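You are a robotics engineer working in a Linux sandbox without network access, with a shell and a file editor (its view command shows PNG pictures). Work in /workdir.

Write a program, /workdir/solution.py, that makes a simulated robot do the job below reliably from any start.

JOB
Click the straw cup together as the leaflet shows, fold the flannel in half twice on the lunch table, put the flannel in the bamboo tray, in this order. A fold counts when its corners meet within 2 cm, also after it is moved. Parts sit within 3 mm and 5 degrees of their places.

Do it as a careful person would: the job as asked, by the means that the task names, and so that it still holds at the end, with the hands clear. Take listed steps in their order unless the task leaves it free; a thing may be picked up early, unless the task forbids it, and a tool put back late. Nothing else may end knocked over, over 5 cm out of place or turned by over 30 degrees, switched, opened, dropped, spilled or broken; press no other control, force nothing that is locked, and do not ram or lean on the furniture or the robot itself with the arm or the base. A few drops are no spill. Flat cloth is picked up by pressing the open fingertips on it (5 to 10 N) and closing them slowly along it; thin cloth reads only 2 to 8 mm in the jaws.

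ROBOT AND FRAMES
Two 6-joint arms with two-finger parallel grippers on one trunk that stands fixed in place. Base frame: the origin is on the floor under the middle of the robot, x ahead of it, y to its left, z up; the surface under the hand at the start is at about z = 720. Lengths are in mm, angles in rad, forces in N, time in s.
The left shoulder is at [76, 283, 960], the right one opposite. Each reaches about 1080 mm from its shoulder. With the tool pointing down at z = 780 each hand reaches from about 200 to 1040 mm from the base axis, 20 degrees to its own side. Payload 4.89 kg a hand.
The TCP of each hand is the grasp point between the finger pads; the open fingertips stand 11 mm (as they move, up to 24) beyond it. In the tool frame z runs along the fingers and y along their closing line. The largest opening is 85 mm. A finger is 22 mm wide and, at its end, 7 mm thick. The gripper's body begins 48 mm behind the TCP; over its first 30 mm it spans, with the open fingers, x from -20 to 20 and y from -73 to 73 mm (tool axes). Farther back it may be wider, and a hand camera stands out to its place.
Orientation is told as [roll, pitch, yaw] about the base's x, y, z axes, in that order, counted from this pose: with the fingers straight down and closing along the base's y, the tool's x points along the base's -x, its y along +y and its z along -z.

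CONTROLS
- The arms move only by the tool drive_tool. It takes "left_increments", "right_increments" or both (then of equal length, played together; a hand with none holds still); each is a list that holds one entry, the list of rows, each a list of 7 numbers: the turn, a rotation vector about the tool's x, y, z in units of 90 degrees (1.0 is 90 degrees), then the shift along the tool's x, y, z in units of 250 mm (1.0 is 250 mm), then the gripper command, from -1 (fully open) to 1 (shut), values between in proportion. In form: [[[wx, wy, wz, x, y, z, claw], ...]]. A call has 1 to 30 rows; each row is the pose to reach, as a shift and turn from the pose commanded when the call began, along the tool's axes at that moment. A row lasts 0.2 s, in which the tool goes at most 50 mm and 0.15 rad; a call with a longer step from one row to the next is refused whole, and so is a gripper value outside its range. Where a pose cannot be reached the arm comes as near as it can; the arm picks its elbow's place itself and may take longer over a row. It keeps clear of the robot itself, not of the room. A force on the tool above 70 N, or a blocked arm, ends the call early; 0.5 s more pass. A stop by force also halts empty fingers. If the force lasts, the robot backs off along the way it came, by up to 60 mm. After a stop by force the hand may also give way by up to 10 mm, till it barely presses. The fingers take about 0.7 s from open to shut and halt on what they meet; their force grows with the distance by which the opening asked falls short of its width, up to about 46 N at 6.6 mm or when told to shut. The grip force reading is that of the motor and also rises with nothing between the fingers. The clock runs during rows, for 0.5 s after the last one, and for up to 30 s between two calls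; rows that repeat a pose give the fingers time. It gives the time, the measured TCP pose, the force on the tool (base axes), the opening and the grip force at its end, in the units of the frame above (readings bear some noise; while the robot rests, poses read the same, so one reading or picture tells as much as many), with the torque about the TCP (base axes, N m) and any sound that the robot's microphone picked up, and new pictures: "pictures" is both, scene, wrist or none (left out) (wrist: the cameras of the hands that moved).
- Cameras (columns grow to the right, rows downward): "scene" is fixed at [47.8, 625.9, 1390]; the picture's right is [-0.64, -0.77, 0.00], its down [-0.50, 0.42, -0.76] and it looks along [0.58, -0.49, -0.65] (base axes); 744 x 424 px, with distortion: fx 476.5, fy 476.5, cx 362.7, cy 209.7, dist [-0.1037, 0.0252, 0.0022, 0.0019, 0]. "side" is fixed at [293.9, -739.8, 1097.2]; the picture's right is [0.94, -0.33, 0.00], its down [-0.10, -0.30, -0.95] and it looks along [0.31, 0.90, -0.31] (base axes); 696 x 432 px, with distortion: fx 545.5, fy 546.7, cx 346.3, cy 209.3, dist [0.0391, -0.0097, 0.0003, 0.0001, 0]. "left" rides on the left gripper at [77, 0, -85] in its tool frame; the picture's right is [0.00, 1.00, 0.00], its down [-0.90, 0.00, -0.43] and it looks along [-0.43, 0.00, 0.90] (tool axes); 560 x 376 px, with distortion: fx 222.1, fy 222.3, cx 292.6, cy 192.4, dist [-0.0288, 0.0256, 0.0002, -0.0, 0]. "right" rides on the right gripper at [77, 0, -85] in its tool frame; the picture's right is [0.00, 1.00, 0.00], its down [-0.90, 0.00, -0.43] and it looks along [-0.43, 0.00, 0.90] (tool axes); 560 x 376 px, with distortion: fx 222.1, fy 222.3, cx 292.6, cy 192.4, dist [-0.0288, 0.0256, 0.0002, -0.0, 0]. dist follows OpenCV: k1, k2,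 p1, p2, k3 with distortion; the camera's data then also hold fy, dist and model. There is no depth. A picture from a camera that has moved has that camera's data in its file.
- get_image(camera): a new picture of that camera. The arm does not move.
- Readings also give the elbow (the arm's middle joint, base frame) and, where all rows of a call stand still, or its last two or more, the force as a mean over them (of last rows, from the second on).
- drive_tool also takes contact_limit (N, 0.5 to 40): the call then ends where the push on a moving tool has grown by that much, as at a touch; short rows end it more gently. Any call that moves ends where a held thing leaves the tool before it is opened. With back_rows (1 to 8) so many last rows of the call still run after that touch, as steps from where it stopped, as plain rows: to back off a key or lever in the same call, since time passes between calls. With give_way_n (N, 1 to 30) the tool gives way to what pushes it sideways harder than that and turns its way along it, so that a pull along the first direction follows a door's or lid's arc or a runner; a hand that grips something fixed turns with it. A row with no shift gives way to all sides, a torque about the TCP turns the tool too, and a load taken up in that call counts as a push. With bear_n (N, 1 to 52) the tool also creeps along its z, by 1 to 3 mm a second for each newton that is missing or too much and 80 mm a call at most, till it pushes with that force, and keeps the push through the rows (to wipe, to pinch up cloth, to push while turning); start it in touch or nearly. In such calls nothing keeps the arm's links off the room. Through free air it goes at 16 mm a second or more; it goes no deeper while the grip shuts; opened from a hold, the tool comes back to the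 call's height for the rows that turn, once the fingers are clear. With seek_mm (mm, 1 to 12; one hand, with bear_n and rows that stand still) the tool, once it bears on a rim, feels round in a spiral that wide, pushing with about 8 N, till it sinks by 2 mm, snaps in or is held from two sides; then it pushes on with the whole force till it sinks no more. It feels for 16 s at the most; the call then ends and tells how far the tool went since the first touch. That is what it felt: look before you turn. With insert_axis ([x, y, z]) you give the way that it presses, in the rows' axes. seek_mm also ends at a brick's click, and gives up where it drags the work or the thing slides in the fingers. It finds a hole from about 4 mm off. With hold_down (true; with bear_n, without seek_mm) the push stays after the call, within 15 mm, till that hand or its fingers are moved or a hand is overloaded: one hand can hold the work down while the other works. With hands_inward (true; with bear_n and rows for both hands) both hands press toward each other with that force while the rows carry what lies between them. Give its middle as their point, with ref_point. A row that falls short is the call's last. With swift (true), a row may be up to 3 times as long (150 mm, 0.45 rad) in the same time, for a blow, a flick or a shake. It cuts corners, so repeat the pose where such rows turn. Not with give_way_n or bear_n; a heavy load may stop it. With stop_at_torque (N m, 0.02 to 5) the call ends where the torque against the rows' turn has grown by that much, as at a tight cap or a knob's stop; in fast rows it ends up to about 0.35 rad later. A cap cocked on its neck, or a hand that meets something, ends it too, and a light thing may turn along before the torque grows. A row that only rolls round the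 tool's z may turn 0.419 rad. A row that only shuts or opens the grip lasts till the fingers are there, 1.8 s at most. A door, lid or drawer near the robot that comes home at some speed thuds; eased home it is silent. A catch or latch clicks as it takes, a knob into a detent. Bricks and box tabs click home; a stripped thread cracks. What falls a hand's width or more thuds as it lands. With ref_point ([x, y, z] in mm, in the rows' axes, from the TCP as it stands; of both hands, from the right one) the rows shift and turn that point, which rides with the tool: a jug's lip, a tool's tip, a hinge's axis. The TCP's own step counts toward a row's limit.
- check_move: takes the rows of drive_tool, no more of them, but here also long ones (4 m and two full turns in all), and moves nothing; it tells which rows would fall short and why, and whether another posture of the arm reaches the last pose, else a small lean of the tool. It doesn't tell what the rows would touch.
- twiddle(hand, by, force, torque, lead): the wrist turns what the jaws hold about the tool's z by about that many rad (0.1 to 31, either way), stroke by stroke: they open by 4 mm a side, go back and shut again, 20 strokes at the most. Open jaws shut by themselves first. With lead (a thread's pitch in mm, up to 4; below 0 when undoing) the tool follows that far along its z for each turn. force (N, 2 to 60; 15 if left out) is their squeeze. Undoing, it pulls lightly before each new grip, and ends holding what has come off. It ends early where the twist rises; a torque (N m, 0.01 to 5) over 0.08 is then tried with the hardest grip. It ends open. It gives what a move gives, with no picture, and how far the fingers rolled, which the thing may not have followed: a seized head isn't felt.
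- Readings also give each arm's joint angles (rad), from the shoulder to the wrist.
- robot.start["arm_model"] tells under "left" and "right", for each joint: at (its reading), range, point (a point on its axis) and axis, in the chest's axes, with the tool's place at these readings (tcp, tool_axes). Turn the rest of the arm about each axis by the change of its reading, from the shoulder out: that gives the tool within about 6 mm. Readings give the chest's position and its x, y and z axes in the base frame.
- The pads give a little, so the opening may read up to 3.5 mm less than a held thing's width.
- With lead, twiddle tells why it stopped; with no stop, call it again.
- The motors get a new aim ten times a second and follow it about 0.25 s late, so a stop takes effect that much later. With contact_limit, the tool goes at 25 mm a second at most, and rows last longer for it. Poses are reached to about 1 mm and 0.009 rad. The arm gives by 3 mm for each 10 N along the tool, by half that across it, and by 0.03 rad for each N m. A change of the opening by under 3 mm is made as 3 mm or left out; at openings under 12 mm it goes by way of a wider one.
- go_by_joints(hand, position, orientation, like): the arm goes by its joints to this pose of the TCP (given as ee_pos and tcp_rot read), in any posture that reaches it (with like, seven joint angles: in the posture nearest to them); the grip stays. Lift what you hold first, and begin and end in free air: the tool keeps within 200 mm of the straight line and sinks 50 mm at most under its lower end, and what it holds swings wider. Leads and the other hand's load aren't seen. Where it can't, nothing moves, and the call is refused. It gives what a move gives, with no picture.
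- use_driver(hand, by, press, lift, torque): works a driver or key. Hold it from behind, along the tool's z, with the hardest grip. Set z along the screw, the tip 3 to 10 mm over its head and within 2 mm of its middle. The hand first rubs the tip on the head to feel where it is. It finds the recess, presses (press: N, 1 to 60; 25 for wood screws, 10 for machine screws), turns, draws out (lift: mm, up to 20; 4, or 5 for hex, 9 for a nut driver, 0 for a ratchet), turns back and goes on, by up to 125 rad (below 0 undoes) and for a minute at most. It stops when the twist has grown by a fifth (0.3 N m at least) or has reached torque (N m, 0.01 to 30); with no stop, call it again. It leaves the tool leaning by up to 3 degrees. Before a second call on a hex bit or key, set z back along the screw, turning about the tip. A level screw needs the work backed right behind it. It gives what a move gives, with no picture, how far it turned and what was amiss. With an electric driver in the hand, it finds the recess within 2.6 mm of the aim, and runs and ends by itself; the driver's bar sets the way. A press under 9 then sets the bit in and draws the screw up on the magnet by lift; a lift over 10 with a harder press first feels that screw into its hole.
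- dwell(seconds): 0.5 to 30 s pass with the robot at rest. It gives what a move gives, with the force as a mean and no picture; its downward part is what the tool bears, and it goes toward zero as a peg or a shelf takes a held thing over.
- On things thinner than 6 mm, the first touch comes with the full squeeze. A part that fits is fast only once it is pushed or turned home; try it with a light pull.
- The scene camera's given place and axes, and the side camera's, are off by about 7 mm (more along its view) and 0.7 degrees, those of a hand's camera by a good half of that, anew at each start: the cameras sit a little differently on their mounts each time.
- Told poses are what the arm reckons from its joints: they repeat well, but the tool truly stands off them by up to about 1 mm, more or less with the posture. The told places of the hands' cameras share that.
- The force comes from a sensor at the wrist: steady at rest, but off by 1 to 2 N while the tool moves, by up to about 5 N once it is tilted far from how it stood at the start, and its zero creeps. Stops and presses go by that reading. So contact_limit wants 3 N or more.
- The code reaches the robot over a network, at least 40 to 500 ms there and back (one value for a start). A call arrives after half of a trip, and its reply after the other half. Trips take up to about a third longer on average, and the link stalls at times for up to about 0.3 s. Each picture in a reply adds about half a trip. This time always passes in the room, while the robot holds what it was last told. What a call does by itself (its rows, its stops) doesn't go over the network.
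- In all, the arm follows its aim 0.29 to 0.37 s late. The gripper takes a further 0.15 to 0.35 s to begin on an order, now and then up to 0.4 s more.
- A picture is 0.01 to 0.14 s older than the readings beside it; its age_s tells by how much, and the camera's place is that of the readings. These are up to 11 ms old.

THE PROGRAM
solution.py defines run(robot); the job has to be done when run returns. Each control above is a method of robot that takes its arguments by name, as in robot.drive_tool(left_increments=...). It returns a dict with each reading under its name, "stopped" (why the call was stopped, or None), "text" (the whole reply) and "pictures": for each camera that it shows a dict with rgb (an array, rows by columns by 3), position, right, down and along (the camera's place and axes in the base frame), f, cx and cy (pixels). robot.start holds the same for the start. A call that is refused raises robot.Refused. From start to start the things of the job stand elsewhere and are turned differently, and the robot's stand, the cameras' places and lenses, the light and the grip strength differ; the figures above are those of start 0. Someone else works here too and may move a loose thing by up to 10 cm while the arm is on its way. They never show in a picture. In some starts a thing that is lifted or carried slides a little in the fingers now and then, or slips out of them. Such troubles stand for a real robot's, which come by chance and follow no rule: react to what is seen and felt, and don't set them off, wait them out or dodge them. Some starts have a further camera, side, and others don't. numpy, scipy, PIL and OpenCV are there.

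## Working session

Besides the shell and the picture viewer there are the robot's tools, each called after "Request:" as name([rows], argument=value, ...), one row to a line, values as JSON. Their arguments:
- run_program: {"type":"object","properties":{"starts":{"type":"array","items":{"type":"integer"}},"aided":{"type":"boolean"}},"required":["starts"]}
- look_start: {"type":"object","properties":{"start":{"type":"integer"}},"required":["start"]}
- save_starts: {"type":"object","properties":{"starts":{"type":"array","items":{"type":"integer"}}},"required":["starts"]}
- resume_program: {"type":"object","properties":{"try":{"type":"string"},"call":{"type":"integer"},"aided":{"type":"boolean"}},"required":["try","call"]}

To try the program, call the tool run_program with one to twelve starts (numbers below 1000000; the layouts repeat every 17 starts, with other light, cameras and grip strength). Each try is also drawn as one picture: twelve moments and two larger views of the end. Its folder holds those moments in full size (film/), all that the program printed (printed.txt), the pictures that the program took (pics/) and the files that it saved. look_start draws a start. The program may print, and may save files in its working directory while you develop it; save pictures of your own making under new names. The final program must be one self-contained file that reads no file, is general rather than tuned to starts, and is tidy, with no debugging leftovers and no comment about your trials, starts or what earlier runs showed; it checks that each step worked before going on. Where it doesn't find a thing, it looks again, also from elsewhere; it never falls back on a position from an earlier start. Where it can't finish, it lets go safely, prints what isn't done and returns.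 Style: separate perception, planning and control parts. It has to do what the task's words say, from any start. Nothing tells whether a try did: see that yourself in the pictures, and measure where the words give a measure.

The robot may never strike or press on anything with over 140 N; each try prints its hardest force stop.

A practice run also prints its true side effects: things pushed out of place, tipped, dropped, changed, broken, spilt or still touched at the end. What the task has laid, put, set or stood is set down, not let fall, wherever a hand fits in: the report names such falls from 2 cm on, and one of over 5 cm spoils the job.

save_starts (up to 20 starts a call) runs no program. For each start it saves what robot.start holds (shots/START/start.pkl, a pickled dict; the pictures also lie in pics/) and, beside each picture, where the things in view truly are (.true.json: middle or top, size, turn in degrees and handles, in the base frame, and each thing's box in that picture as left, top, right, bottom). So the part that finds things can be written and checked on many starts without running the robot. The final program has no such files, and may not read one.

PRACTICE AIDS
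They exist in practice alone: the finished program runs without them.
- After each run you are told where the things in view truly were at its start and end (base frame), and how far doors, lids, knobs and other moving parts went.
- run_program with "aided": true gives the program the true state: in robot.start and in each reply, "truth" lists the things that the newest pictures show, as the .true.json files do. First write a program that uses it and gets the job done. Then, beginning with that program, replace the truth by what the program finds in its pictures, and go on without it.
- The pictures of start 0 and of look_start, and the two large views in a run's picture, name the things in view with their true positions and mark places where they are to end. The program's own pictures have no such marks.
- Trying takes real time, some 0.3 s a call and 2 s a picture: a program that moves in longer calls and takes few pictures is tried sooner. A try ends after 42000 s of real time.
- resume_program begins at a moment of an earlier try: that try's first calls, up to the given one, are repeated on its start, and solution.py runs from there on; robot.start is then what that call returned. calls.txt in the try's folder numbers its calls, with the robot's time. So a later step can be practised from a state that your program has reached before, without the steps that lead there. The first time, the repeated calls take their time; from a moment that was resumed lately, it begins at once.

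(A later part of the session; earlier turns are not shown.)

```bash
cd /workdir; cat solution.py
```

```text
import numpy as np, cv2, time
from scipy.spatial.transform import Rotation as Rot
import builtins
def print(*a,**k):
    with open('log.txt','a') as f: builtins.print(*a,file=f)
R0=np.diag([-1.,1,-1])
def rpy(r,p,y): return Rot.from_euler('xyz',[r,p,y]).as_matrix()@R0
def yawR(d,pitch=0,roll=0): return rpy(np.radians(roll),np.radians(pitch),np.radians(d))
def tip(g): return 24-57.15*(1-np.sqrt(1-(-0.103+g/114.3)**2))
STD=('time_s','ee_pos','tcp_rot','contact_force','mean force','ft_torque','finger_gap','grip_force','joint angles','elbow','joints allow','chest','stops so far','stopped')
def extra(r): return ' | '.join(l for l in r['text'].split('\n') if not any(k in l.split(':')[0] for k in STD))
class Arm:
    def __init__(s,robot,hand):
        s.robot=robot;s.hand=hand;s.r=robot.start;s.sync();s.gap=robot.start[hand+'_finger_gap'] if robot.start[hand+'_grip_force']<15 else 0
    @property
    def m(s): return np.array(s.r[s.hand+'_ee_pos'])
    @property
    def F(s): return np.array(s.r[s.hand+'_contact_force'])
    def sync(s,force=False):
        s.p=s.m;s.R=rpy(*s.r[s.hand+'_tcp_rot'])
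        if force: s.p=s.p-s.R@(np.array([.15,.15,.3])*(s.R.T@s.F))
    def count(s,p,R,step):
        return max(1,int(np.ceil(max(np.linalg.norm(p-s.p)/step,Rot.from_matrix(s.R.T@R).magnitude()/0.14))))
    def row(s,p,R,gap):
        return list(Rot.from_matrix(s.R.T@R).as_rotvec()/(np.pi/2))+list(s.R.T@(p-s.p)/250)+[float(np.clip(1-2*gap/85,-1,1))]
    def after(s,r,p,R,gap,tag,t,kw):
        s.r=r;s.p=p;s.R=R;s.gap=gap;h=s.hand
        print(tag,h[0],p.round(1).tolist(),'>',r[h+'_ee_pos'],r[h+'_tcp_rot'],'F',r[h+'_contact_force'],'g',r[h+'_finger_gap'],r[h+'_grip_force'],(r['stopped'] or '')[11:70],r['time_s'],round(time.time()-t),extra(r),flush=True)
        if r['stopped'] or h+' hand out of reach' in r['text']: s.sync()
        elif 'bear_n' in kw: s.sync(True)
        elif np.linalg.norm(s.F)<2.5 and np.linalg.norm(s.m-s.p)>1.6: s.sync()
    def go(s,p=None,R=None,gap=None,**kw): return move([(s,[(p,R,gap)])],**kw)
    def path(s,ways,**kw): return move([(s,ways)],**kw)
    def z(s,z,**kw): return s.go([s.p[0],s.p[1],z],**kw)
    def fine(s,p,**kw):
        p=np.array(p,float); s.go(p,**kw)
        e=p-s.m
        if np.linalg.norm(e[:2])>0.5: s.go(s.p+e,tag='  corr')
        return s.r
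def move(jobs,step=45,hold=0,n=None,tag='',ramp=False,**kw):
    cur=[(a.p,a.R,a.gap) for a,_ in jobs]; poses=[[] for _ in jobs]
    for k in range(len(jobs[0][1])):
        nxt=[]
        for (a,w),c in zip(jobs,cur):
            p,R,g=(list(w[k])+[None,None])[:3]
            nxt.append((c[0] if p is None else np.array(p,float),c[1] if R is None else R,c[2] if g is None else g))
        N=n or max(max(1,int(np.ceil(max(np.linalg.norm(b[0]-c[0])/step,Rot.from_matrix(c[1].T@b[1]).magnitude()/0.14)))) for b,c in zip(nxt,cur))
        for P,b,c in zip(poses,nxt,cur):
            w=Rot.from_matrix(c[1].T@b[1]).as_rotvec()
            P+=[(c[0]+(b[0]-c[0])*i/N,c[1]@Rot.from_rotvec(w*i/N).as_matrix(),c[2]+(b[2]-c[2])*i/N if ramp else b[2]) for i in range(1,N+1)]
        cur=nxt
    for P in poses: P+=[P[-1]]*hold
    for i in range(0,len(poses[0]),30):
        t=time.time(); k=dict(kw)
        if i+30<len(poses[0]): k.pop('pictures',None)
        r=jobs[0][0].robot.drive_tool(**{a.hand+'_increments':[[a.row(*q) for q in P[i:i+30]]] for (a,_),P in zip(jobs,poses)},**k)
        for (a,_),P in zip(jobs,poses): a.after(r,*P[i:i+30][-1],tag,t,kw)
        if r['stopped']: break
    return r
def truth(r,name):
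    for t in r.get('truth',[]):
        if name in t['name']: return t
def tp(r,*names):
    for n in names:
        t=truth(r,n)
        if t: print('   TRUE',n,t['centre'],*( (t['own_corners'],t['lies_open'],t['top_z']) if n=='flannel' else (t['yaw'],t['tilt'],t['foot_top_z'])))

def unit(v): v=np.array(v,float); return v/np.linalg.norm(v)
def yaw_for(n,near=0):
    y=np.degrees(np.arctan2(-n[0],n[1]))
    return near+(y-near+90)%180-90

def corners(r): return np.array(truth(r,'flannel')['own_corners'])[:,:2]
def pinch(jobs,op=60,din=70,force=9,rows=4,shift=0.,lift=790,top=727,roll=0):
    """jobs: (arm, corner xy, inward dir, yaw or R)"""
    J=[]
    for a,c,n,y in jobs:
        n=np.r_[unit(n),0]; R=yawR(y) if np.isscalar(y) else y
        R=Rot.from_rotvec(np.cross([0,0,-1],n)*np.radians(roll)).as_matrix()@R
        J.append((a,np.r_[c,0]+n*(din-op/2),n,R))
    def tcp(c,R,g,z): return c+[0,0,z]-R[:,2]*tip(g)
    move([(a,[([*a.p[:2],max(a.p[2],810)],None,op),(c+[0,0,830],R),(tcp(c,R,op,top+10),)]) for a,c,n,R in J],pictures='wrist',tag='above')
    for a,c,n,R in J: a.go(tcp(c,R,op,716),step=4,contact_limit=3.5,tag='touch')
    z=[(a.m+R[:,2]*tip(op))[2]-0.3*force for a,c,n,R in J]
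    gs=list(np.linspace(op,14,rows+1))[1:]+[0]
    r=move([(a,[(tcp(c,R,op,z0+.5),None,op),(tcp(c,R,op,z0),None,op)]+[(tcp(c+n*shift*(op-max(g,6))/2,R,g,z0+0.05*i),None,g) for i,g in enumerate(gs)]) for (a,c,n,R),z0 in zip(J,z)],hold=1,tag='close')
    r=move([(a,[([*a.p[:2],lift],)]) for a,c,n,R in J],step=15,pictures='wrist',tag='lift'); tp(r,'flannel')
    print('PINCH',op,din,force,rows,shift,roll,[r[j[0].hand+'_finger_gap'] for j in J],np.round(z,1))
    return [r[j[0].hand+'_finger_gap']>1.5 for j in J],r
def release(arms,ends,op=30):
    r=move([(A,[(None,None,op),(A.p+[0,0,1],),(A.p+[0,0,2],),(A.p+[0,0,3],),(A.p+[0,0,50],),([*e,930],yawR(0,15),85)]) for A,e in zip(arms,ends)],pictures='both',tag='release'); tp(r,'flannel')
    return r

def e3(v): return np.array([v[0],v[1],0.])
def tilt(R,d,deg):
    """lean the hand toward d (fingertips point back)"""
    return Rot.from_rotvec(np.cross([0,0,1],e3(d))*np.radians(deg)).as_matrix()@R
def rel(r,tag,e,g,ref=0):
    C=corners(r); D=C-C[ref]
    print(tag,'e',(D@e).round().tolist(),'g',(D@g).round().tolist(),'max',round(max(np.linalg.norm(a-b) for a in C for b in C)),truth(r,'flannel')['top_z'],truth(r,'flannel')['lies_open'],round(time.time()-T0))
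def prelude(robot,L,R,O):
    r=robot.start; cx,cy=O
    h=truth(r,'holder'); hy=(h['yaw']+90)%180-90; c=h['centre'][:2]
    for i in range(7):
        r=R.path([([*R.p[:2],max(R.p[2],860)],None,85),([*c,860],yawR(hy),85),([*c,815],)],pictures='wrist'); h=truth(r,'holder')
        if np.linalg.norm(np.array(h['centre'][:2])-c)<2:
            r=R.z(770,pictures='wrist'); h=truth(r,'holder')
            if np.linalg.norm(np.array(h['centre'][:2])-c)<3: break
        print('MOVED',i,c,h['centre'],R.p); hy=(h['yaw']+90)%180-90; c=h['centre'][:2]
    R.go(gap=0); s=90 if hy>0 else -90
    R.path([([*c,793],),([cx-300,cy-140,793],yawR(s)),([cx-305,cy-520,793],),([cx-305,cy-520,770.5],)],step=35); R.go(gap=85)
    R.path([([cx-305,cy-520,900],),([cx-200,cy-330,930],yawR(0))])
    m=np.array(truth(robot.start,'flannel')['centre'][:2]); goal=O+[-225,-60]
    L.path([([*m,830],yawR(70),85),([*m,790],)]); L.z(730,step=4,contact_limit=4,tag='touch'); z=L.m[2]-1.5
    L.z(z); L.go([*goal,z],yawR(25),step=20,tag='slide'); r=release([L],[goal+[60,0]],85)
    L.go([cx-200,cy+250,900],yawR(0))
    f=truth(r,'flannel'); m=np.array(f['centre'][:2])
    for A,j,near in((R,2,60),(L,3,-40)):
        for i in range(3):
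            n=m-corners(r)[j]; ok,r=pinch([(A,corners(r)[j],n,yaw_for(n,near))],lift=765)
            if ok[0]: break
        else: return
    ym=cy-45; xm=cx-250
    r=move([(L,[([*L.p[:2],880],),([xm,ym+112,1070],yawR(-70))]),(R,[([*R.p[:2],880],),([xm,ym-112,1070],yawR(70))])],step=35,tag='up'); tp(r,'flannel')
    return move([(L,[([xm,ym+150,1070],)]),(R,[([xm,ym-150,1070],)])],step=3,contact_limit=3,pictures='both',tag='stretch')
def lay(L,R,O):
    cx,cy=O; yl,yr=L.p[1]-3,R.p[1]+3
    W=[(-425,1050,90,0),(-425,930,90,0),(-330,900,80,0),(-200,820,65,0),(-110,785,50,0),(-50,778,45,0),(-62,754,45,8)]
    r=move([(A,[([cx+u,y+s*d,z],yawR(s*a)) for u,z,a,d in W]) for A,y,s in((L,yl,-1),(R,yr,1))],step=28,tag='lay'); tp(r,'flannel')
    r=release([L,R],[O+[-150,85],O+[-150,-175]])
    C=corners(r); print('SIDES',np.linalg.norm(C-np.roll(C,1,0),axis=1).round(),truth(r,'flannel')['top_z'],round(time.time()-T0))
    return r
def order(C):
    near=sorted(np.argsort(C[:,0])[:2],key=lambda k:-C[k,1]); far=sorted(np.argsort(C[:,0])[2:],key=lambda k:-C[k,1]); return near,far
def fold1(r,L,R,O,mode,pre=0):
    C=corners(r); m=C.mean(0); near,far=order(C)
    if mode=='A':
        jobs=[(A,C[j],m-C[j],yaw_for(m-C[j],0)) for A,j in zip((L,R),far)]
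        ok,r=pinch(jobs)
        if not all(ok): return
        C2=corners(r); f=unit(C2[near].mean(0)-C2[far].mean(0)); e=unit(C2[near[0]]-C2[near[1]]); mid=C2[near].mean(0)-f*55+e*pre
        half=np.linalg.norm(L.p-R.p)/2-1.5; ways=[]
        for (A,c,n,y),sg in zip(jobs,(1,-1)):
            a=A.p[:2]; b=mid+sg*e*half
            ways.append((A,[([*(a+(b-a)*(1-np.cos(np.pi*s))/2),758+max(32*(1-s),90*np.sin(np.pi*s))],yawR(y-sg*90*s)) for s in np.linspace(0,1,9)[1:]]))
        r=move(ways,step=25,pictures='wrist',tag='fold'); tp(r,'flannel')
    else:
        f=unit(C[near].mean(0)-C[far].mean(0)); e=unit(C[near[0]]-C[near[1]])
        jobs=[(A,(C[a]+C[b])/2-sg*e*40-f*35,f,yaw_for(f,-90*sg)) for A,a,b,sg in zip((L,R),near,far,(1,-1))]
        ok,r=pinch(jobs,op=70,din=70)
        if not all(ok): return
        W=[(0,900),(-50,890),(-50,865),(0,825),(70,790),(120,765)]
        r=move([(A,[([*(A.p[:2]-f*d),z],) for d,z in W]) for A in(L,R)],step=25,pictures='wrist',tag='fold'); tp(r,'flannel')
    r=release([L,R],[O+[-220,85],O+[-220,-175]])
    C=corners(r); print('FOLD1',mode,pre,[(round(float((C[a]-C[b])@f)),round(float((C[a]-C[b])@e))) for a,b in zip(far,near)],truth(r,'flannel')['top_z'],round(time.time()-T0))
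    return r
def draglay(L,end,d,y,th,zend,tag):
    """hang, then lay the packet down trailing behind the hand"""
    R0_=yawR(y)
    W=[(-190,905,0),(-185,870,.3),(-140,835,.6),(-70,zend+25,.9),(-20,zend+3,1),(0,zend,1)]
    ways=[]
    for s,z,k in W:
        Rk=tilt(R0_,d,th*k); ways.append((np.r_[end+d*s,z-24]-Rk[:,2]*24,Rk))
    r=L.path(ways,step=25,pictures='both',tag=tag); tp(r,'flannel')
    op=45
    r=L.path([(None,None,op),(L.p+[0,0,1],),(L.p+[0,0,2],),(L.p+[0,0,3],),(L.p-L.R[:,2]*50+[0,0,10],),(np.r_[L.p[:2]-d*40,930],yawR(y,0),85)],pictures='both',tag='release'); tp(r,'flannel')
    return r
def fold2(r,L,R,O,th,goff=73,delta=0):
    C=corners(r); ids=sorted(range(4),key=lambda k:-C[k,1]); cl=C[ids[:2]].mean(0); cr=C[ids[2:]].mean(0); e=unit(cl-cr); g=np.array([e[1],-e[0]])
    R.go([O[0]-200,O[1]-400,960],yawR(0)); y=yaw_for(e,0)
    a=(cl+cr)/2+g*goff-e*delta
    ok,r=pinch([(L,a-e*40,e,y)],op=80,din=80,force=10,top=738)
    if not ok[0]: return
    r=L.z(905,step=25,pictures='both'); tp(r,'flannel')
    r=draglay(L,a+e*40,e,y,th,768 if th<20 else 790,'fold2')
    rel(r,f'FOLD2 th {th} goff {goff} delta {delta}',e,g)
    return r,a+e*40,e
def carry(robot,r,L,e,din,th,roll=0):
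    g=np.array([e[1],-e[0]]); C=corners(r); m=np.array(truth(r,'flannel')['centre'][:2])
    T=truth(r,'bamboo') or truth(L.go(L.p+[0,150,30],pictures='both'),'bamboo'); tc=np.array(T['centre'][:2])
    y=yaw_for(e,0); spine=m+e*68
    ok,r=pinch([(L,spine,-e,y)],op=84,din=din,force=10,top=755,roll=roll)
    r=L.z(905,step=25,pictures='both'); tp(r,'flannel')
    ds=[np.array([np.cos(t),np.sin(t)]) for t in np.radians(T['yaw']+90*np.arange(4))]; d=max(ds,key=lambda d:d@e)
    r=draglay(L,tc+d*(55 if th<20 else 75),d,yaw_for(d,0),th,775 if th<20 else 800,'tray')
    rel(r,f'TRAY din {din} th {th}',d,np.array([d[1],-d[0]])); print('   at',(np.array(truth(r,'flannel')['centre'][:2])-tc).round(),truth(r,'bamboo')['centre'],tc)
T0=time.time()
def away(L,R,O):
    R.go([O[0]-200,O[1]-400,960],yawR(0))
def fold1B(r,L,R,O,delta=4,inset=40,op=70):
    C=corners(r); near,far=order(C)
    f=unit(C[near].mean(0)-C[far].mean(0)); e=unit(C[near[0]]-C[near[1]])
    jobs=[(A,(C[a]+C[b])/2-sg*e*inset-f*(op/2-delta),f,yaw_for(f,-90*sg)) for A,a,b,sg in zip((L,R),near,far,(1,-1))]
    ok,r=pinch(jobs,op=op,din=op)
    if not all(ok): return
    r=move([(A,[([*(A.p[:2]+f*70),900],)]) for A in(L,R)],step=25,pictures='both',tag='hang'); tp(r,'flannel')
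    W=[(10,870),(60,835),(130,795),(170,770),(175,762)]
    r=move([(A,[([*(A.p[:2]-f*d),z],) for d,z in W]) for A in(L,R)],step=25,pictures='wrist',tag='fold'); tp(r,'flannel')
    r=release([L,R],[O+[-170,85],O+[-170,-175]])
    C=corners(r); print('FOLD1',delta,inset,op,[(round(float((C[a]-C[b])@f)),round(float((C[a]-C[b])@e))) for a,b in zip(far,near)],truth(r,'flannel')['top_z'],truth(r,'flannel')['lies_open'],round(time.time()-T0))
    return r
def fold2B(robot,r,L,R,O,goff,delta=4):
    C=corners(r); ids=sorted(range(4),key=lambda k:-C[k,1]); cl=C[ids[:2]].mean(0); cr=C[ids[2:]].mean(0); e=unit(cl-cr); g=np.array([e[1],-e[0]])
    y=yaw_for(e,0); a=(cl+cr)/2-e*delta
    if goff:
        away(L,R,O); arms=[L]; jobs=[(L,a+g*goff-e*40,e,y)]
    else:
        arms=[L,R]; RL=tilt(yawR(y-180),g,12); RR=tilt(yawR(y),-g,12)
        move([(L,[([*(a+g*140+e*120),900],yawR(y-90)),([*(a+g*140+e*60),860],RL)]),(R,[([*(a-e*120),900],yawR(y)),([*(a-e*60),860],RR)])],tag='pre')
        jobs=[(L,a+g*115-e*40,e,RL),(R,a+g*22-e*40,e,RR)]
    ok,r=pinch(jobs,op=80,din=80,force=10,top=738)
    if not all(ok): return
    r=move([(A,[([*(A.p[:2]-e*100),900],)]) for A in arms],step=25,pictures='both',tag='hang'); tp(r,'flannel')
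    W=[(10,870),(60,837),(130,800),(170,778),(175,770)]
    r=move([(A,[([*(A.p[:2]+e*d),z],) for d,z in W]) for A in arms],step=25,pictures='both',tag='fold2'); tp(r,'flannel')
    end=np.mean([A.p[:2] for A in arms],0)
    r=move([(A,[(None,None,36),(A.p+[0,0,1],),(A.p+[0,0,2],),(A.p+[0,0,3],),(A.p+[0,0,60],)]) for A in arms],tag='release')
    if not goff:
        move([(L,[(L.p+[30,100,70],yawR(-90),85)]),(R,[(R.p+[0,-300,100],yawR(0),85)])])
    r=L.go([*(a+g*60),930],yawR(y,10),85,pictures='both'); tp(r,'flannel')
    rel(r,f'FOLD2 goff {goff} delta {delta}',e,g); print('   spine-end',(corners(r)-end)@e)
    return r,e
def carryB(robot,r,L,e,din,goff,roll,hz=800):
    g=np.array([e[1],-e[0]]); C=corners(r); m=np.array(truth(r,'flannel')['centre'][:2])
    T=truth(r,'bamboo') or truth(L.go(L.p+[0,150,30],pictures='both'),'bamboo'); tc=np.array(T['centre'][:2])
    y=yaw_for(e,0); spine=m+e*68+g*goff
    ok,r=pinch([(L,spine,-e,y)],op=84,din=din,force=10,top=755,roll=roll,shift=1,lift=hz)
    ds=[np.array([np.cos(t),np.sin(t)]) for t in np.radians(T['yaw']+90*np.arange(4))]; d=max(ds,key=lambda d:d@unit(tc-L.p[:2]))
    y2=yaw_for(d,0); p0=L.p[:2]; p1=tc+d*60+np.array([d[1],-d[0]])*goff; D=np.linalg.norm(p1-p0); Rr=yawR(y).T@L.R; ways=[]
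    for s in np.linspace(0,1,11)[1:]:
        P=(1-s)**3*p0+3*(1-s)**2*s*(p0+e*D/3)+3*(1-s)*s*s*(p1-d*D/2.5)+s**3*p1
        t=(1-s)**2*e*D/3+2*(1-s)*s*(p1-d*D/2.5-p0-e*D/3)+s*s*d*D/2.5
        ways.append(([*P,hz+10 if s<.85 else hz],yawR(yaw_for(t,0))@Rr))
    ways.append(([*p1,778],))
    r=L.path(ways,step=25,pictures='both',tag='tray'); tp(r,'flannel')
    r=L.path([(None,None,40),(L.p+[0,0,1],),(L.p+[0,0,2],),(L.p+[0,0,3],),(L.p+[0,0,60],),([*tc,930],yawR(y2,10),85)],pictures='both',tag='release'); tp(r,'flannel')
< truncated lines 237-339 >
...b])@g)),round(float((C[a]-C[b])@e))) for a,b in zip(far,near)],truth(r,'flannel')['top_z'],truth(r,'flannel')['lies_open'],round(time.time()-T0))
    return r
def fold2D(r,L,R,O,goff,th,op=78,two=False):
    C=corners(r); e=unit(C[3]-C[2]); g=np.array([e[1],-e[0]]); y=yaw_for(e,-135); a=(C[2]+C[3])/2
    if two:
        arms=[L,R]; RL=tilt(yawR(y),g,12); RR=tilt(yawR(y+180),-g,12)
        move([(L,[([*(a+g*30+e*40),880],RL)]),(R,[([*(a-g*150-e*40),880],RR)])],tag='pre')
        J=[(L,a-g*goff,RL),(R,a-g*118,RR)]
    else:
        away(L,R,O); arms=[L]; J=[(L,a-g*goff,yawR(y))]
    r,zt=grab(J,op,738,force=12,rows=6,lag=1,lift=780)
    print('TRY2',two,goff,((corners(r)-C)@e).round(),[r[A.hand+'_finger_gap'] for A in arms],np.round(zt,1))
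    d=unit([-1,1]); gm=np.mean([(a-c)@g for _,c,_ in J])
    drape2(arms,O+[-255,15]+unit([1,1])*(68-gm),d,135-ang(e),th,776,'fold2',45)
    if two: move([(L,[(L.p+[60,60,50],)]),(R,[(R.p+[30,-300,100],yawR(0),85)])])
    r=L.go([*(O+[-170,-40]),930],yawR(0,10),85,pictures='both'); tp(r,'flannel')
    rel(r,f'FOLD2 goff {goff} th {th}',d,np.array([d[1],-d[0]]))
    return r
def carryD(robot,r,L,dist,op,low):
    C=corners(r); m=np.array(truth(r,'flannel')['centre'][:2]); h=unit(C.mean(0)-m)
    T=truth(r,'bamboo') or truth(L.go(L.p+[0,150,30],pictures='both'),'bamboo'); tc=np.array(T['centre'][:2])
    a=C.mean(0)-h*dist
    rel(r,'BEFORE',h,np.array([h[1],-h[0]]))
    y=ang(h)
    r,zt=grab([(L,a,yawR(y))],op,750,force=10,rows=6,lag=1,lift=780)
    print('CARRY',dist,op,low,r['left_finger_gap'],zt)
    ds=[np.array([np.cos(t),np.sin(t)]) for t in np.radians(T['yaw']+45+90*np.arange(4))]
    d=max(ds,key=lambda d:d@np.array([1,1])); p1=tc+d*(100-dist)
    if low:
        p0=L.p[:2]; ways=[]; tail=p0-h*70
        for s in np.linspace(0,1,15)[1:]:
            P=(1-s)**3*p0+3*(1-s)**2*s*(p0+rot2(h,50)*90)+3*(1-s)*s*s*(p1-d*260)+s**3*p1
            t=unit(P-tail); tail=P-t*70
            ways.append(([*P,790],yawR(ang(t))))
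    else:
        ways=[([*(a-h*10),860],),([*(a-h*40),950],),([*(p1-d*180),950],yawR(ang(d))),([*(p1-d*170),900],),([*(p1-d*110),840],),([*(p1-d*50),795],)]
    r=L.path(ways+[([*p1,760],)],step=25,pictures='both',tag='tray'); tp(r,'flannel')
    r=L.path([(None,None,75),(L.p+[0,0,1],),(L.p+[0,0,2],),(L.p+[0,0,3],),(L.p+[0,0,4],),(L.p+[0,0,60],),([*tc,930],yawR(0,10),85)],pictures='both',tag='release'); tp(r,'flannel')
    rel(r,f'TRAY  ',d,np.array([d[1],-d[0]])); print('   at',((np.array(truth(r,'flannel')['centre'][:2])-tc)@np.array([d,[d[1],-d[0]]]).T).round(),np.array(truth(r,'bamboo')['centre'][:2])-tc)
def fpose(Q,R,s,g):
    """TCP that puts the inner tip edge of the finger on side s (sign along tool y) at Q"""
    return np.array(Q,float)-R[:,1]*s*g/2-R[:,2]*tip(g)
def fold1E(r,L,R,O,th,inset=36,op=76):
    C=corners(r); near,far=order(C)
    e=unit(C[near[0]]-C[near[1]]); g=np.array([e[1],-e[0]])
    J=[(A,(C[a]+C[b])/2+g*2-sg*e*inset,yawR(yaw_for(g,-90*sg))) for A,a,b,sg in zip((L,R),near,far,(1,-1))]
    r,zt=grab(J,op,727,force=10,rows=6,lag=1,pics='none')
    print('TRY1',((corners(r)-C)@g).round(),[r[h+'_finger_gap'] for h in('left','right')],np.round(zt,1))
    drape2([L,R],O+[-295,-45],-g,0,th,752,'fold1',drag=140)
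    r=move([(A,[([*(O+p),930],yawR(0,15),85)]) for A,p in((L,[-170,135]),(R,[-200,-175]))],pictures='both'); tp(r,'flannel')
    C=corners(r); print('FOLD1',th,inset,[(round(float((C[a]-C[b])@g)),round(float((C[a]-C[b])@e))) for a,b in zip(far,near)],truth(r,'flannel')['top_z'],truth(r,'flannel')['lies_open'],round(time.time()-T0))
    return r
def valley(r,L,R,O,op=60,sin=66,goff=55,roll=3,th=35,h=12,over=0,H=65,force=11):
    C=corners(r); e=unit(C[3]+C[0]-C[2]-C[1]); g=np.array([e[1],-e[0]]); y=yaw_for(e,0)
    L.go([O[0]-150,O[1]+400,960],yawR(0))
    edge=(C[0]+C[3])/2-g*goff; far=(C[1]+C[2])/2-g*goff; Q=edge-e*sin
    R0_=yawR(y); s=-np.sign(R0_[:2,1]@e); Rp=tilt(R0_,e,roll)
    R.path([(fpose([*Q,830],Rp,s,op),Rp,op),(fpose([*Q,745],Rp,s,op),)],tag='above',pictures='wrist')
    R.go(fpose([*Q,714],Rp,s,op),step=4,contact_limit=3.5,tag='touch')
    zt=(R.m+Rp[:,1]*s*op/2+Rp[:,2]*tip(op))[2]; z=zt-.3*force
    gs=list(np.linspace(op,14,7))[1:]+[0,0]; gz=[op]+gs[:5]+[10,10]
    R.path([(fpose([*Q,z+.5],Rp,s,op),),(fpose([*Q,z],Rp,s,op),)]+[(fpose([*Q,z+.05*i],Rp,s,k),None,q) for i,(q,k) in enumerate(zip(gs,gz))],hold=1,tag='close')
    r=R.go(fpose([*Q,750],Rp,s,10),step=15,pictures='both',tag='lift'); tp(r,'flannel'); print('TRY2',((corners(r)-C)@e).round(),((corners(r)-C)@g).round(),r['right_finger_gap'],round(zt,1))
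    E=far+e*(sin-over); ways=[]
    for t in np.linspace(0,1,9)[1:]:
        Rk=tilt(R0_,-e,-roll+(th+roll)*min(1,t*1.3)); z=750+(732+h-750)*t+(H-12)*np.sin(np.pi*t)
        ways.append((fpose([*(Q+(E-Q)*(1-np.cos(np.pi*t))/2),z],Rk,s,10),Rk))
    r=R.path(ways,step=20,pictures='both',tag='fold2'); tp(r,'flannel'); rel(r,'HELD',e,g,1)
    T=np.r_[E,732+h]; gs=[14,30,45,60,75,75,75]; gz=[10,14,30,45,60,75,75]
    r=R.path([(fpose(T+[0,0,.05*i],Rk,s,k),None,q) for i,(q,k) in enumerate(zip(gs,gz))],pictures='both',tag='open'); tp(r,'flannel'); rel(r,'OPEN',e,g,1)
    r=R.path([(fpose(T-e3(e)*(sin*.6)+[0,0,10],Rk,s,75),),(fpose(T-e3(e)*(sin+25)+[0,0,30],Rk,s,75),),(fpose(T-e3(e)*(sin+25)+[0,0,100],Rk,s,75),),([*(far+e*70-g*40),930],yawR(0,10),85)],step=20,pictures='both',tag='release'); tp(r,'flannel')
    print('   static moved',((corners(r)-C)[1:3]@np.array([e,g]).T).round().tolist(),'z',np.array(truth(r,'flannel')['own_corners'])[:,2])
    rel(r,f'FOLD2 op {op} sin {sin} goff {goff} th {th} h {h}',e,g,1)
    return r,e
def scoop(r,L,R,O,e,din=50,phi=45,goff=0,op=84):
    g=np.array([e[1],-e[0]]); m=np.array(truth(r,'flannel')['centre'][:2]); C=corners(r)
    R.go([O[0]-200,O[1]-400,960],yawR(0))
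    T=truth(r,'bamboo') or truth(L.go(L.p+[0,0,5],pictures='both'),'bamboo'); tc=np.array(T['centre'][:2])
    print('   spine?',(m-C.mean(0))@e,(np.array(truth(r,'flannel')['corners'])[:,:2]-m)@e)
    y=yaw_for(e,0); R0_=yawR(y); s=np.sign(R0_[:2,1]@e); Q=m+e*(68-din)+g*goff
    def pose(k,zi):
        a=min(phi,np.degrees(np.arcsin(min(1,(zi-719.5)/(k+7))))); Rk=tilt(R0_,e,a); return fpose([*Q,zi],Rk,-s,k),Rk
    p,Rk=pose(op,739); L.path([(p+[0,0,100],Rk,op),(p+[0,0,25],)],tag='above',pictures='both')
    L.go(p-[0,0,8],step=4,contact_limit=4,tag='touch'); zi=(L.m-Rk[:,1]*s*op/2+Rk[:,2]*tip(op))[2]-1.5
    gs=[74,64,54,46,38,32,26,20,14,0,0]; gz=[op]+gs[:8]+[16,16]
    r=L.path([(*pose(k,zi),q) for q,k in zip(gs,gz)],hold=1,tag='close',pictures='both'); tp(r,'flannel')
    r=L.go(L.p+[0,0,25],step=10,tag='lift',pictures='both'); tp(r,'flannel'); print('SCOOP',din,phi,round(zi,1),r['left_finger_gap'],((corners(r)-C)@e).round())
    ds=[np.array([np.cos(t),np.sin(t)]) for t in np.radians(T['yaw']+90*np.arange(4))]; d=max(ds,key=lambda d:d@unit(tc-Q))
    Rr=R0_.T@L.R; p0=Q; p1=tc+d*(62-din)+np.array([d[1],-d[0]])*goff; D=np.linalg.norm(p1-p0); ways=[]
    for t in np.linspace(0,1,11)[1:]:
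        P=(1-t)**3*p0+3*(1-t)**2*t*(p0+e*D/3)+3*(1-t)*t*t*(p1-d*D/2.5)+t**3*p1
        v=(1-t)**2*e*D/3+2*(1-t)*t*(p1-d*D/2.5-p0-e*D/3)+t*t*d*D/2.5
        Rk=yawR(yaw_for(v,0))@Rr; ways.append((fpose([*P,zi+(35 if t<.85 else 25)],Rk,-s,16),Rk))
    E=np.r_[p1,zi+11]; ways.append((fpose(E,Rk,-s,16),))
    r=L.path(ways,step=22,pictures='both',tag='tray'); tp(r,'flannel'); rel(r,'HELDT',d,np.array([d[1],-d[0]]),1)
    low=L.p+Rk[:,1]*s*8+Rk[:,2]*tip(16); gs=[14,28,40,50,50,50]; gz=[16,16,28,40,50,50]
    r=L.path([(fpose(low+[0,0,.05*i],Rk,s,k),None,q) for i,(q,k) in enumerate(zip(gs,gz))]+[(fpose(low+e3(d)*18+[0,0,12],Rk,s,50),),(fpose(low+e3(d)*40+[0,0,60],Rk,s,50),),([*tc,930],yawR(0,10),85)],step=20,pictures='both',tag='release'); tp(r,'flannel')
    rel(r,f'TRAY din {din} phi {phi}',d,np.array([d[1],-d[0]]),1); print('   at',((np.array(truth(r,'flannel')['centre'][:2])-tc)@np.array([d,[d[1],-d[0]]]).T).round(),np.array(truth(r,'bamboo')['centre'][:2])-tc)
def fold1G(r,L,R,O,th,inset=36,op=76,drag=180):
    C=corners(r); near,far=order(C)
    e=unit(C[near[0]]-C[near[1]]); g=np.array([e[1],-e[0]])
    J=[(A,C[a]+unit(C[b]-C[a])*144-sg*e*inset,yawR(yaw_for(g,-90*sg))) for A,a,b,sg in zip((L,R),near,far,(1,-1))]
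    r,zt=grab(J,op,727,force=10,rows=6,lag=1,pics='none')
    print('TRY1',((corners(r)-C)@g).round(),[r[h+'_finger_gap'] for h in('left','right')],np.round(zt,1))
    arms=[L,R]; end=O+[-200,-35]; d=np.array([1.,0]); mid=np.mean([A.p[:2] for A in arms],0); turn=-ang(g)
    off={A:rot2(A.p[:2]-mid,turn) for A in arms}; Rs={A:Rot.from_euler('z',turn,degrees=True).as_matrix()@A.R for A in arms}
    zend=750 if th<50 else 757
    W=[(-drag,865,0),(-drag+5,842,0),(-drag+60,814,.2),(-drag+110,785,.6),(-25,zend+3,1),(0,zend,1)]
    def way(A,s,z,k):
        Rk=tilt(Rs[A],d,th*k); return (np.r_[end+off[A]+d*s,z]-Rk[:,2]*24,Rk)
    r=move([(A,[(np.r_[A.p[:2],860],)]+[way(A,*w) for w in W]) for A in arms],step=25,pictures='both',tag='fold1'); tp(r,'flannel')
    move([(A,[(None,None,36),(A.p+[0,0,1],),(A.p+[0,0,2],),(A.p+[0,0,3],),(A.p-A.R[:,2]*30+[0,0,5],),(A.p-A.R[:,2]*30+[0,0,60],Rs[A])]) for A in arms],tag='release')
    r=move([(A,[([*(O+p),930],yawR(0,15),85)]) for A,p in((L,[-200,-30]),(R,[-200,-400]))],pictures='both'); tp(r,'flannel')
    C=corners(r); e=np.array([0,1.]); print('FOLD1',th,inset,[(round(float((C[a]-C[b])@-d)),round(float((C[a]-C[b])@e))) for a,b in zip(near,far)],truth(r,'flannel')['top_z'],truth(r,'flannel')['lies_open'],round(time.time()-T0))
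    return r
def valley2(r,A,O,op=60,sin=48,goff=45,roll=7,th=60,h=10,over=0,H=65,force=11):
    C=corners(r); e=-unit(C[3]+C[0]-C[2]-C[1]); g=np.array([e[1],-e[0]]); y=yaw_for(e,0)
    edge=(C[1]+C[2])/2-g*goff; far=(C[0]+C[3])/2-g*goff; Q=edge-e*sin
    R0_=yawR(y); s=-np.sign(R0_[:2,1]@e); Rp=tilt(R0_,e,roll)
    A.path([(fpose([*Q,830],Rp,s,op),Rp,op),(fpose([*Q,745],Rp,s,op),)],tag='above',pictures='wrist')
    A.go(fpose([*Q,714],Rp,s,op),step=4,contact_limit=3.5,tag='touch')
    zt=(A.m+Rp[:,1]*s*op/2+Rp[:,2]*tip(op))[2]; z=zt-.3*force
    gs=list(np.linspace(op,14,7))[1:]+[0,0]; gz=[op]+gs[:5]+[10,10]
    A.path([(fpose([*Q,z+.5],Rp,s,op),),(fpose([*Q,z],Rp,s,op),)]+[(fpose([*Q,z+.05*i],Rp,s,k),None,q) for i,(q,k) in enumerate(zip(gs,gz))],hold=1,tag='close')
    r=A.go(fpose([*Q,750],Rp,s,10),step=15,pictures='wrist',tag='lift'); tp(r,'flannel'); print('TRY2',((corners(r)-C)@e).round(),((corners(r)-C)@g).round(),r[A.hand+'_finger_gap'],round(zt,1))
    E=far+e*(sin-over); ways=[]
    for t in np.linspace(0,1,9)[1:]:
        Rk=tilt(R0_,-e,-roll+(th+roll)*min(1,t*1.3)); z=750+(732+h-750)*t+(H-12)*np.sin(np.pi*t)
        ways.append((fpose([*(Q+(E-Q)*(1-np.cos(np.pi*t))/2),z],Rk,s,10),Rk))
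    r=A.path(ways,step=20,pictures='wrist',tag='fold2'); tp(r,'flannel')
    T=np.r_[E,732+h]; gs=[14,30,45,60,75,75,75]; gz=[10,14,30,45,60,75,75]
    r=A.path([(fpose(T+[0,0,.05*i],Rk,s,k),None,q) for i,(q,k) in enumerate(zip(gs,gz))],pictures='wrist',tag='open'); tp(r,'flannel')
    r=A.path([(fpose(T-e3(e)*(sin*.6)+[0,0,10],Rk,s,75),),(fpose(T-e3(e)*(sin+25)+[0,0,30],Rk,s,75),),(fpose(T-e3(e)*(sin+25)+[0,0,100],Rk,s,75),),([*(far+e*70-g*60),900],yawR(0,15),85)],step=20,pictures='both',tag='release'); tp(r,'flannel')
    stack(r,f'FOLD2 th {th} h {h} goff {goff}',-e)
    return r,-e
def stack(r,tag,d):
    """top to bottom, d = outwards at the open end, g = outwards at the open side"""
    C=corners(r)[[1,0,3,2]] if False else corners(r)[[2,1,0,3]]; D=C-C[3]; g=np.array([-d[1],d[0]])
    print(tag,'d',(D@d).round().tolist(),'g',(D@g).round().tolist(),'max',round(max(np.linalg.norm(a-b) for a in C for b in C)),truth(r,'flannel')['top_z'],truth(r,'flannel')['lies_open'],round(time.time()-T0))
def edge_scoop(r,L,e,din,phi,goff,diag=False,op=84,tray=True):
    g=np.array([-e[1],e[0]]); C=corners(r); m=np.array(truth(r,'flannel')['centre'][:2])
    n=unit(e+g) if diag else e; Q=C.mean(0)-n*din-(0 if diag else g*goff)
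    y=yaw_for(n,0); R0_=yawR(y); s=np.sign(R0_[:2,1]@n)
    def pose(k,zi):
        a=min(phi,np.degrees(np.arcsin(min(1,(zi-719.5)/(k+7))))); Rk=tilt(R0_,n,a); return fpose([*Q,zi],Rk,-s,k),Rk
    p,Rk=pose(op,738); L.path([(p+[0,0,80],Rk,op),(p+[0,0,20],)],tag='above',pictures='wrist')
    L.go(p-[0,0,8],step=4,contact_limit=4,tag='touch'); zi=(L.m-Rk[:,1]*s*op/2+Rk[:,2]*tip(op))[2]-1.5
    gs=[74,64,54,46,38,32,26,20,14,0,0]; gz=[op]+gs[:8]+[16,16]
    L.path([(*pose(k,zi),q) for q,k in zip(gs,gz)],hold=1,tag='close')
    r=L.go(L.p+[0,0,25],step=10,tag='lift',pictures='wrist'); tp(r,'flannel'); print('SCOOP',round(zi,1),r['left_finger_gap'],np.array(truth(r,'flannel')['own_corners'])[[2,1,0,3],2])
    Rr=R0_.T@L.R; Rg=L.R; tl=np.degrees(np.arccos(-Rg[2,2]))
    if tray:
        T=truth(r,'bamboo') or truth(L.robot.start,'bamboo'); tc=np.array(T['centre'][:2])
        ds=[np.array([np.cos(t),np.sin(t)]) for t in np.radians(T['yaw']+90*np.arange(4))]; d=max(ds,key=lambda d:d@unit(tc-Q))
        turn=ang(d)-ang(e); p0=Q; p1=tc+rot2(Q-m,turn); D=np.linalg.norm(p1-p0); ways=[]
        for t in np.linspace(0,1,11)[1:]:
            P=(1-t)**3*p0+3*(1-t)**2*t*(p0+e*D/3)+3*(1-t)*t*t*(p1-d*D/2.5)+t**3*p1
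            v=(1-t)**2*e*D/3+2*(1-t)*t*(p1-d*D/2.5-p0-e*D/3)+t*t*d*D/2.5
            Rk=Rot.from_euler('z',ang(v)-ang(e),degrees=True).as_matrix()@Rg; ways.append((fpose([*P,zi+(35 if t<.85 else 25)],Rk,-s,16),Rk))
        E=np.r_[p1,zi+9]; n2=rot2(n,turn)
    else:
        d=e; n2=n; Rk=Rg; E=np.r_[Q+e*40,zi+4]; ways=[(fpose(E+[0,0,25],Rk,-s,16),Rk)]
    r=L.path(ways+[(fpose(E,Rk,-s,16),)],step=22,pictures='wrist',tag='drag'); tp(r,'flannel')
    gs=[14,28,42,56,70,70,70]; gz=[16,16,28,42,56,70,70]; ways=[]
    for i,(q,k) in enumerate(zip(gs,gz)):
        Rj=tilt(Rk,n2,-min(tl,7.*i)); ways.append((fpose(E+[0,0,.05*i],Rj,-s,k),Rj,q))
    Rj=tilt(Rk,n2,-tl)
    r=L.path(ways+[(fpose(E+[0,0,50],Rj,-s,70),Rj),([*(E[:2]-d*30),900],yawR(0,15),85)],step=20,pictures='both',tag='release'); tp(r,'flannel')
    stack(r,f'{"TRAY " if tray else "TABLE"} din {din} phi {phi} goff {goff} diag {diag}',d)
    if tray: print('   at',((np.array(truth(r,'flannel')['centre'][:2])-tc)@np.array([d,[-d[1],d[0]]]).T).round(),np.array(truth(r,'bamboo')['centre'][:2])-tc)
    return r
def run(robot):
    k=int(np.argmin(np.abs(np.array(IDX)-robot.start['left_ee_pos'][0])))
    k=[0,2,3,4,5,6,7,8,9,10,11,13].index(k)
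    L=Arm(robot,'left');R=Arm(robot,'right')
    O=np.array(truth(robot.start,'lunch table')['top'][:2])
    if not prelude(robot,L,R,O): return
    r=lay(L,R,O)
    if truth(r,'flannel')['lies_open']<0.9: return
    r=fold1G(r,L,R,O,[30,55][k%2])
    r,e=valley2(r,L,O)
    V=[(42,30,35),(42,50,35),(55,30,35),(55,45,35),(34,50,35),(65,30,0,True)]
    r=edge_scoop(r,L,e,*V[k//2],tray=False)
    edge_scoop(r,L,e,*V[(k//2+k%2*3)%6])
```

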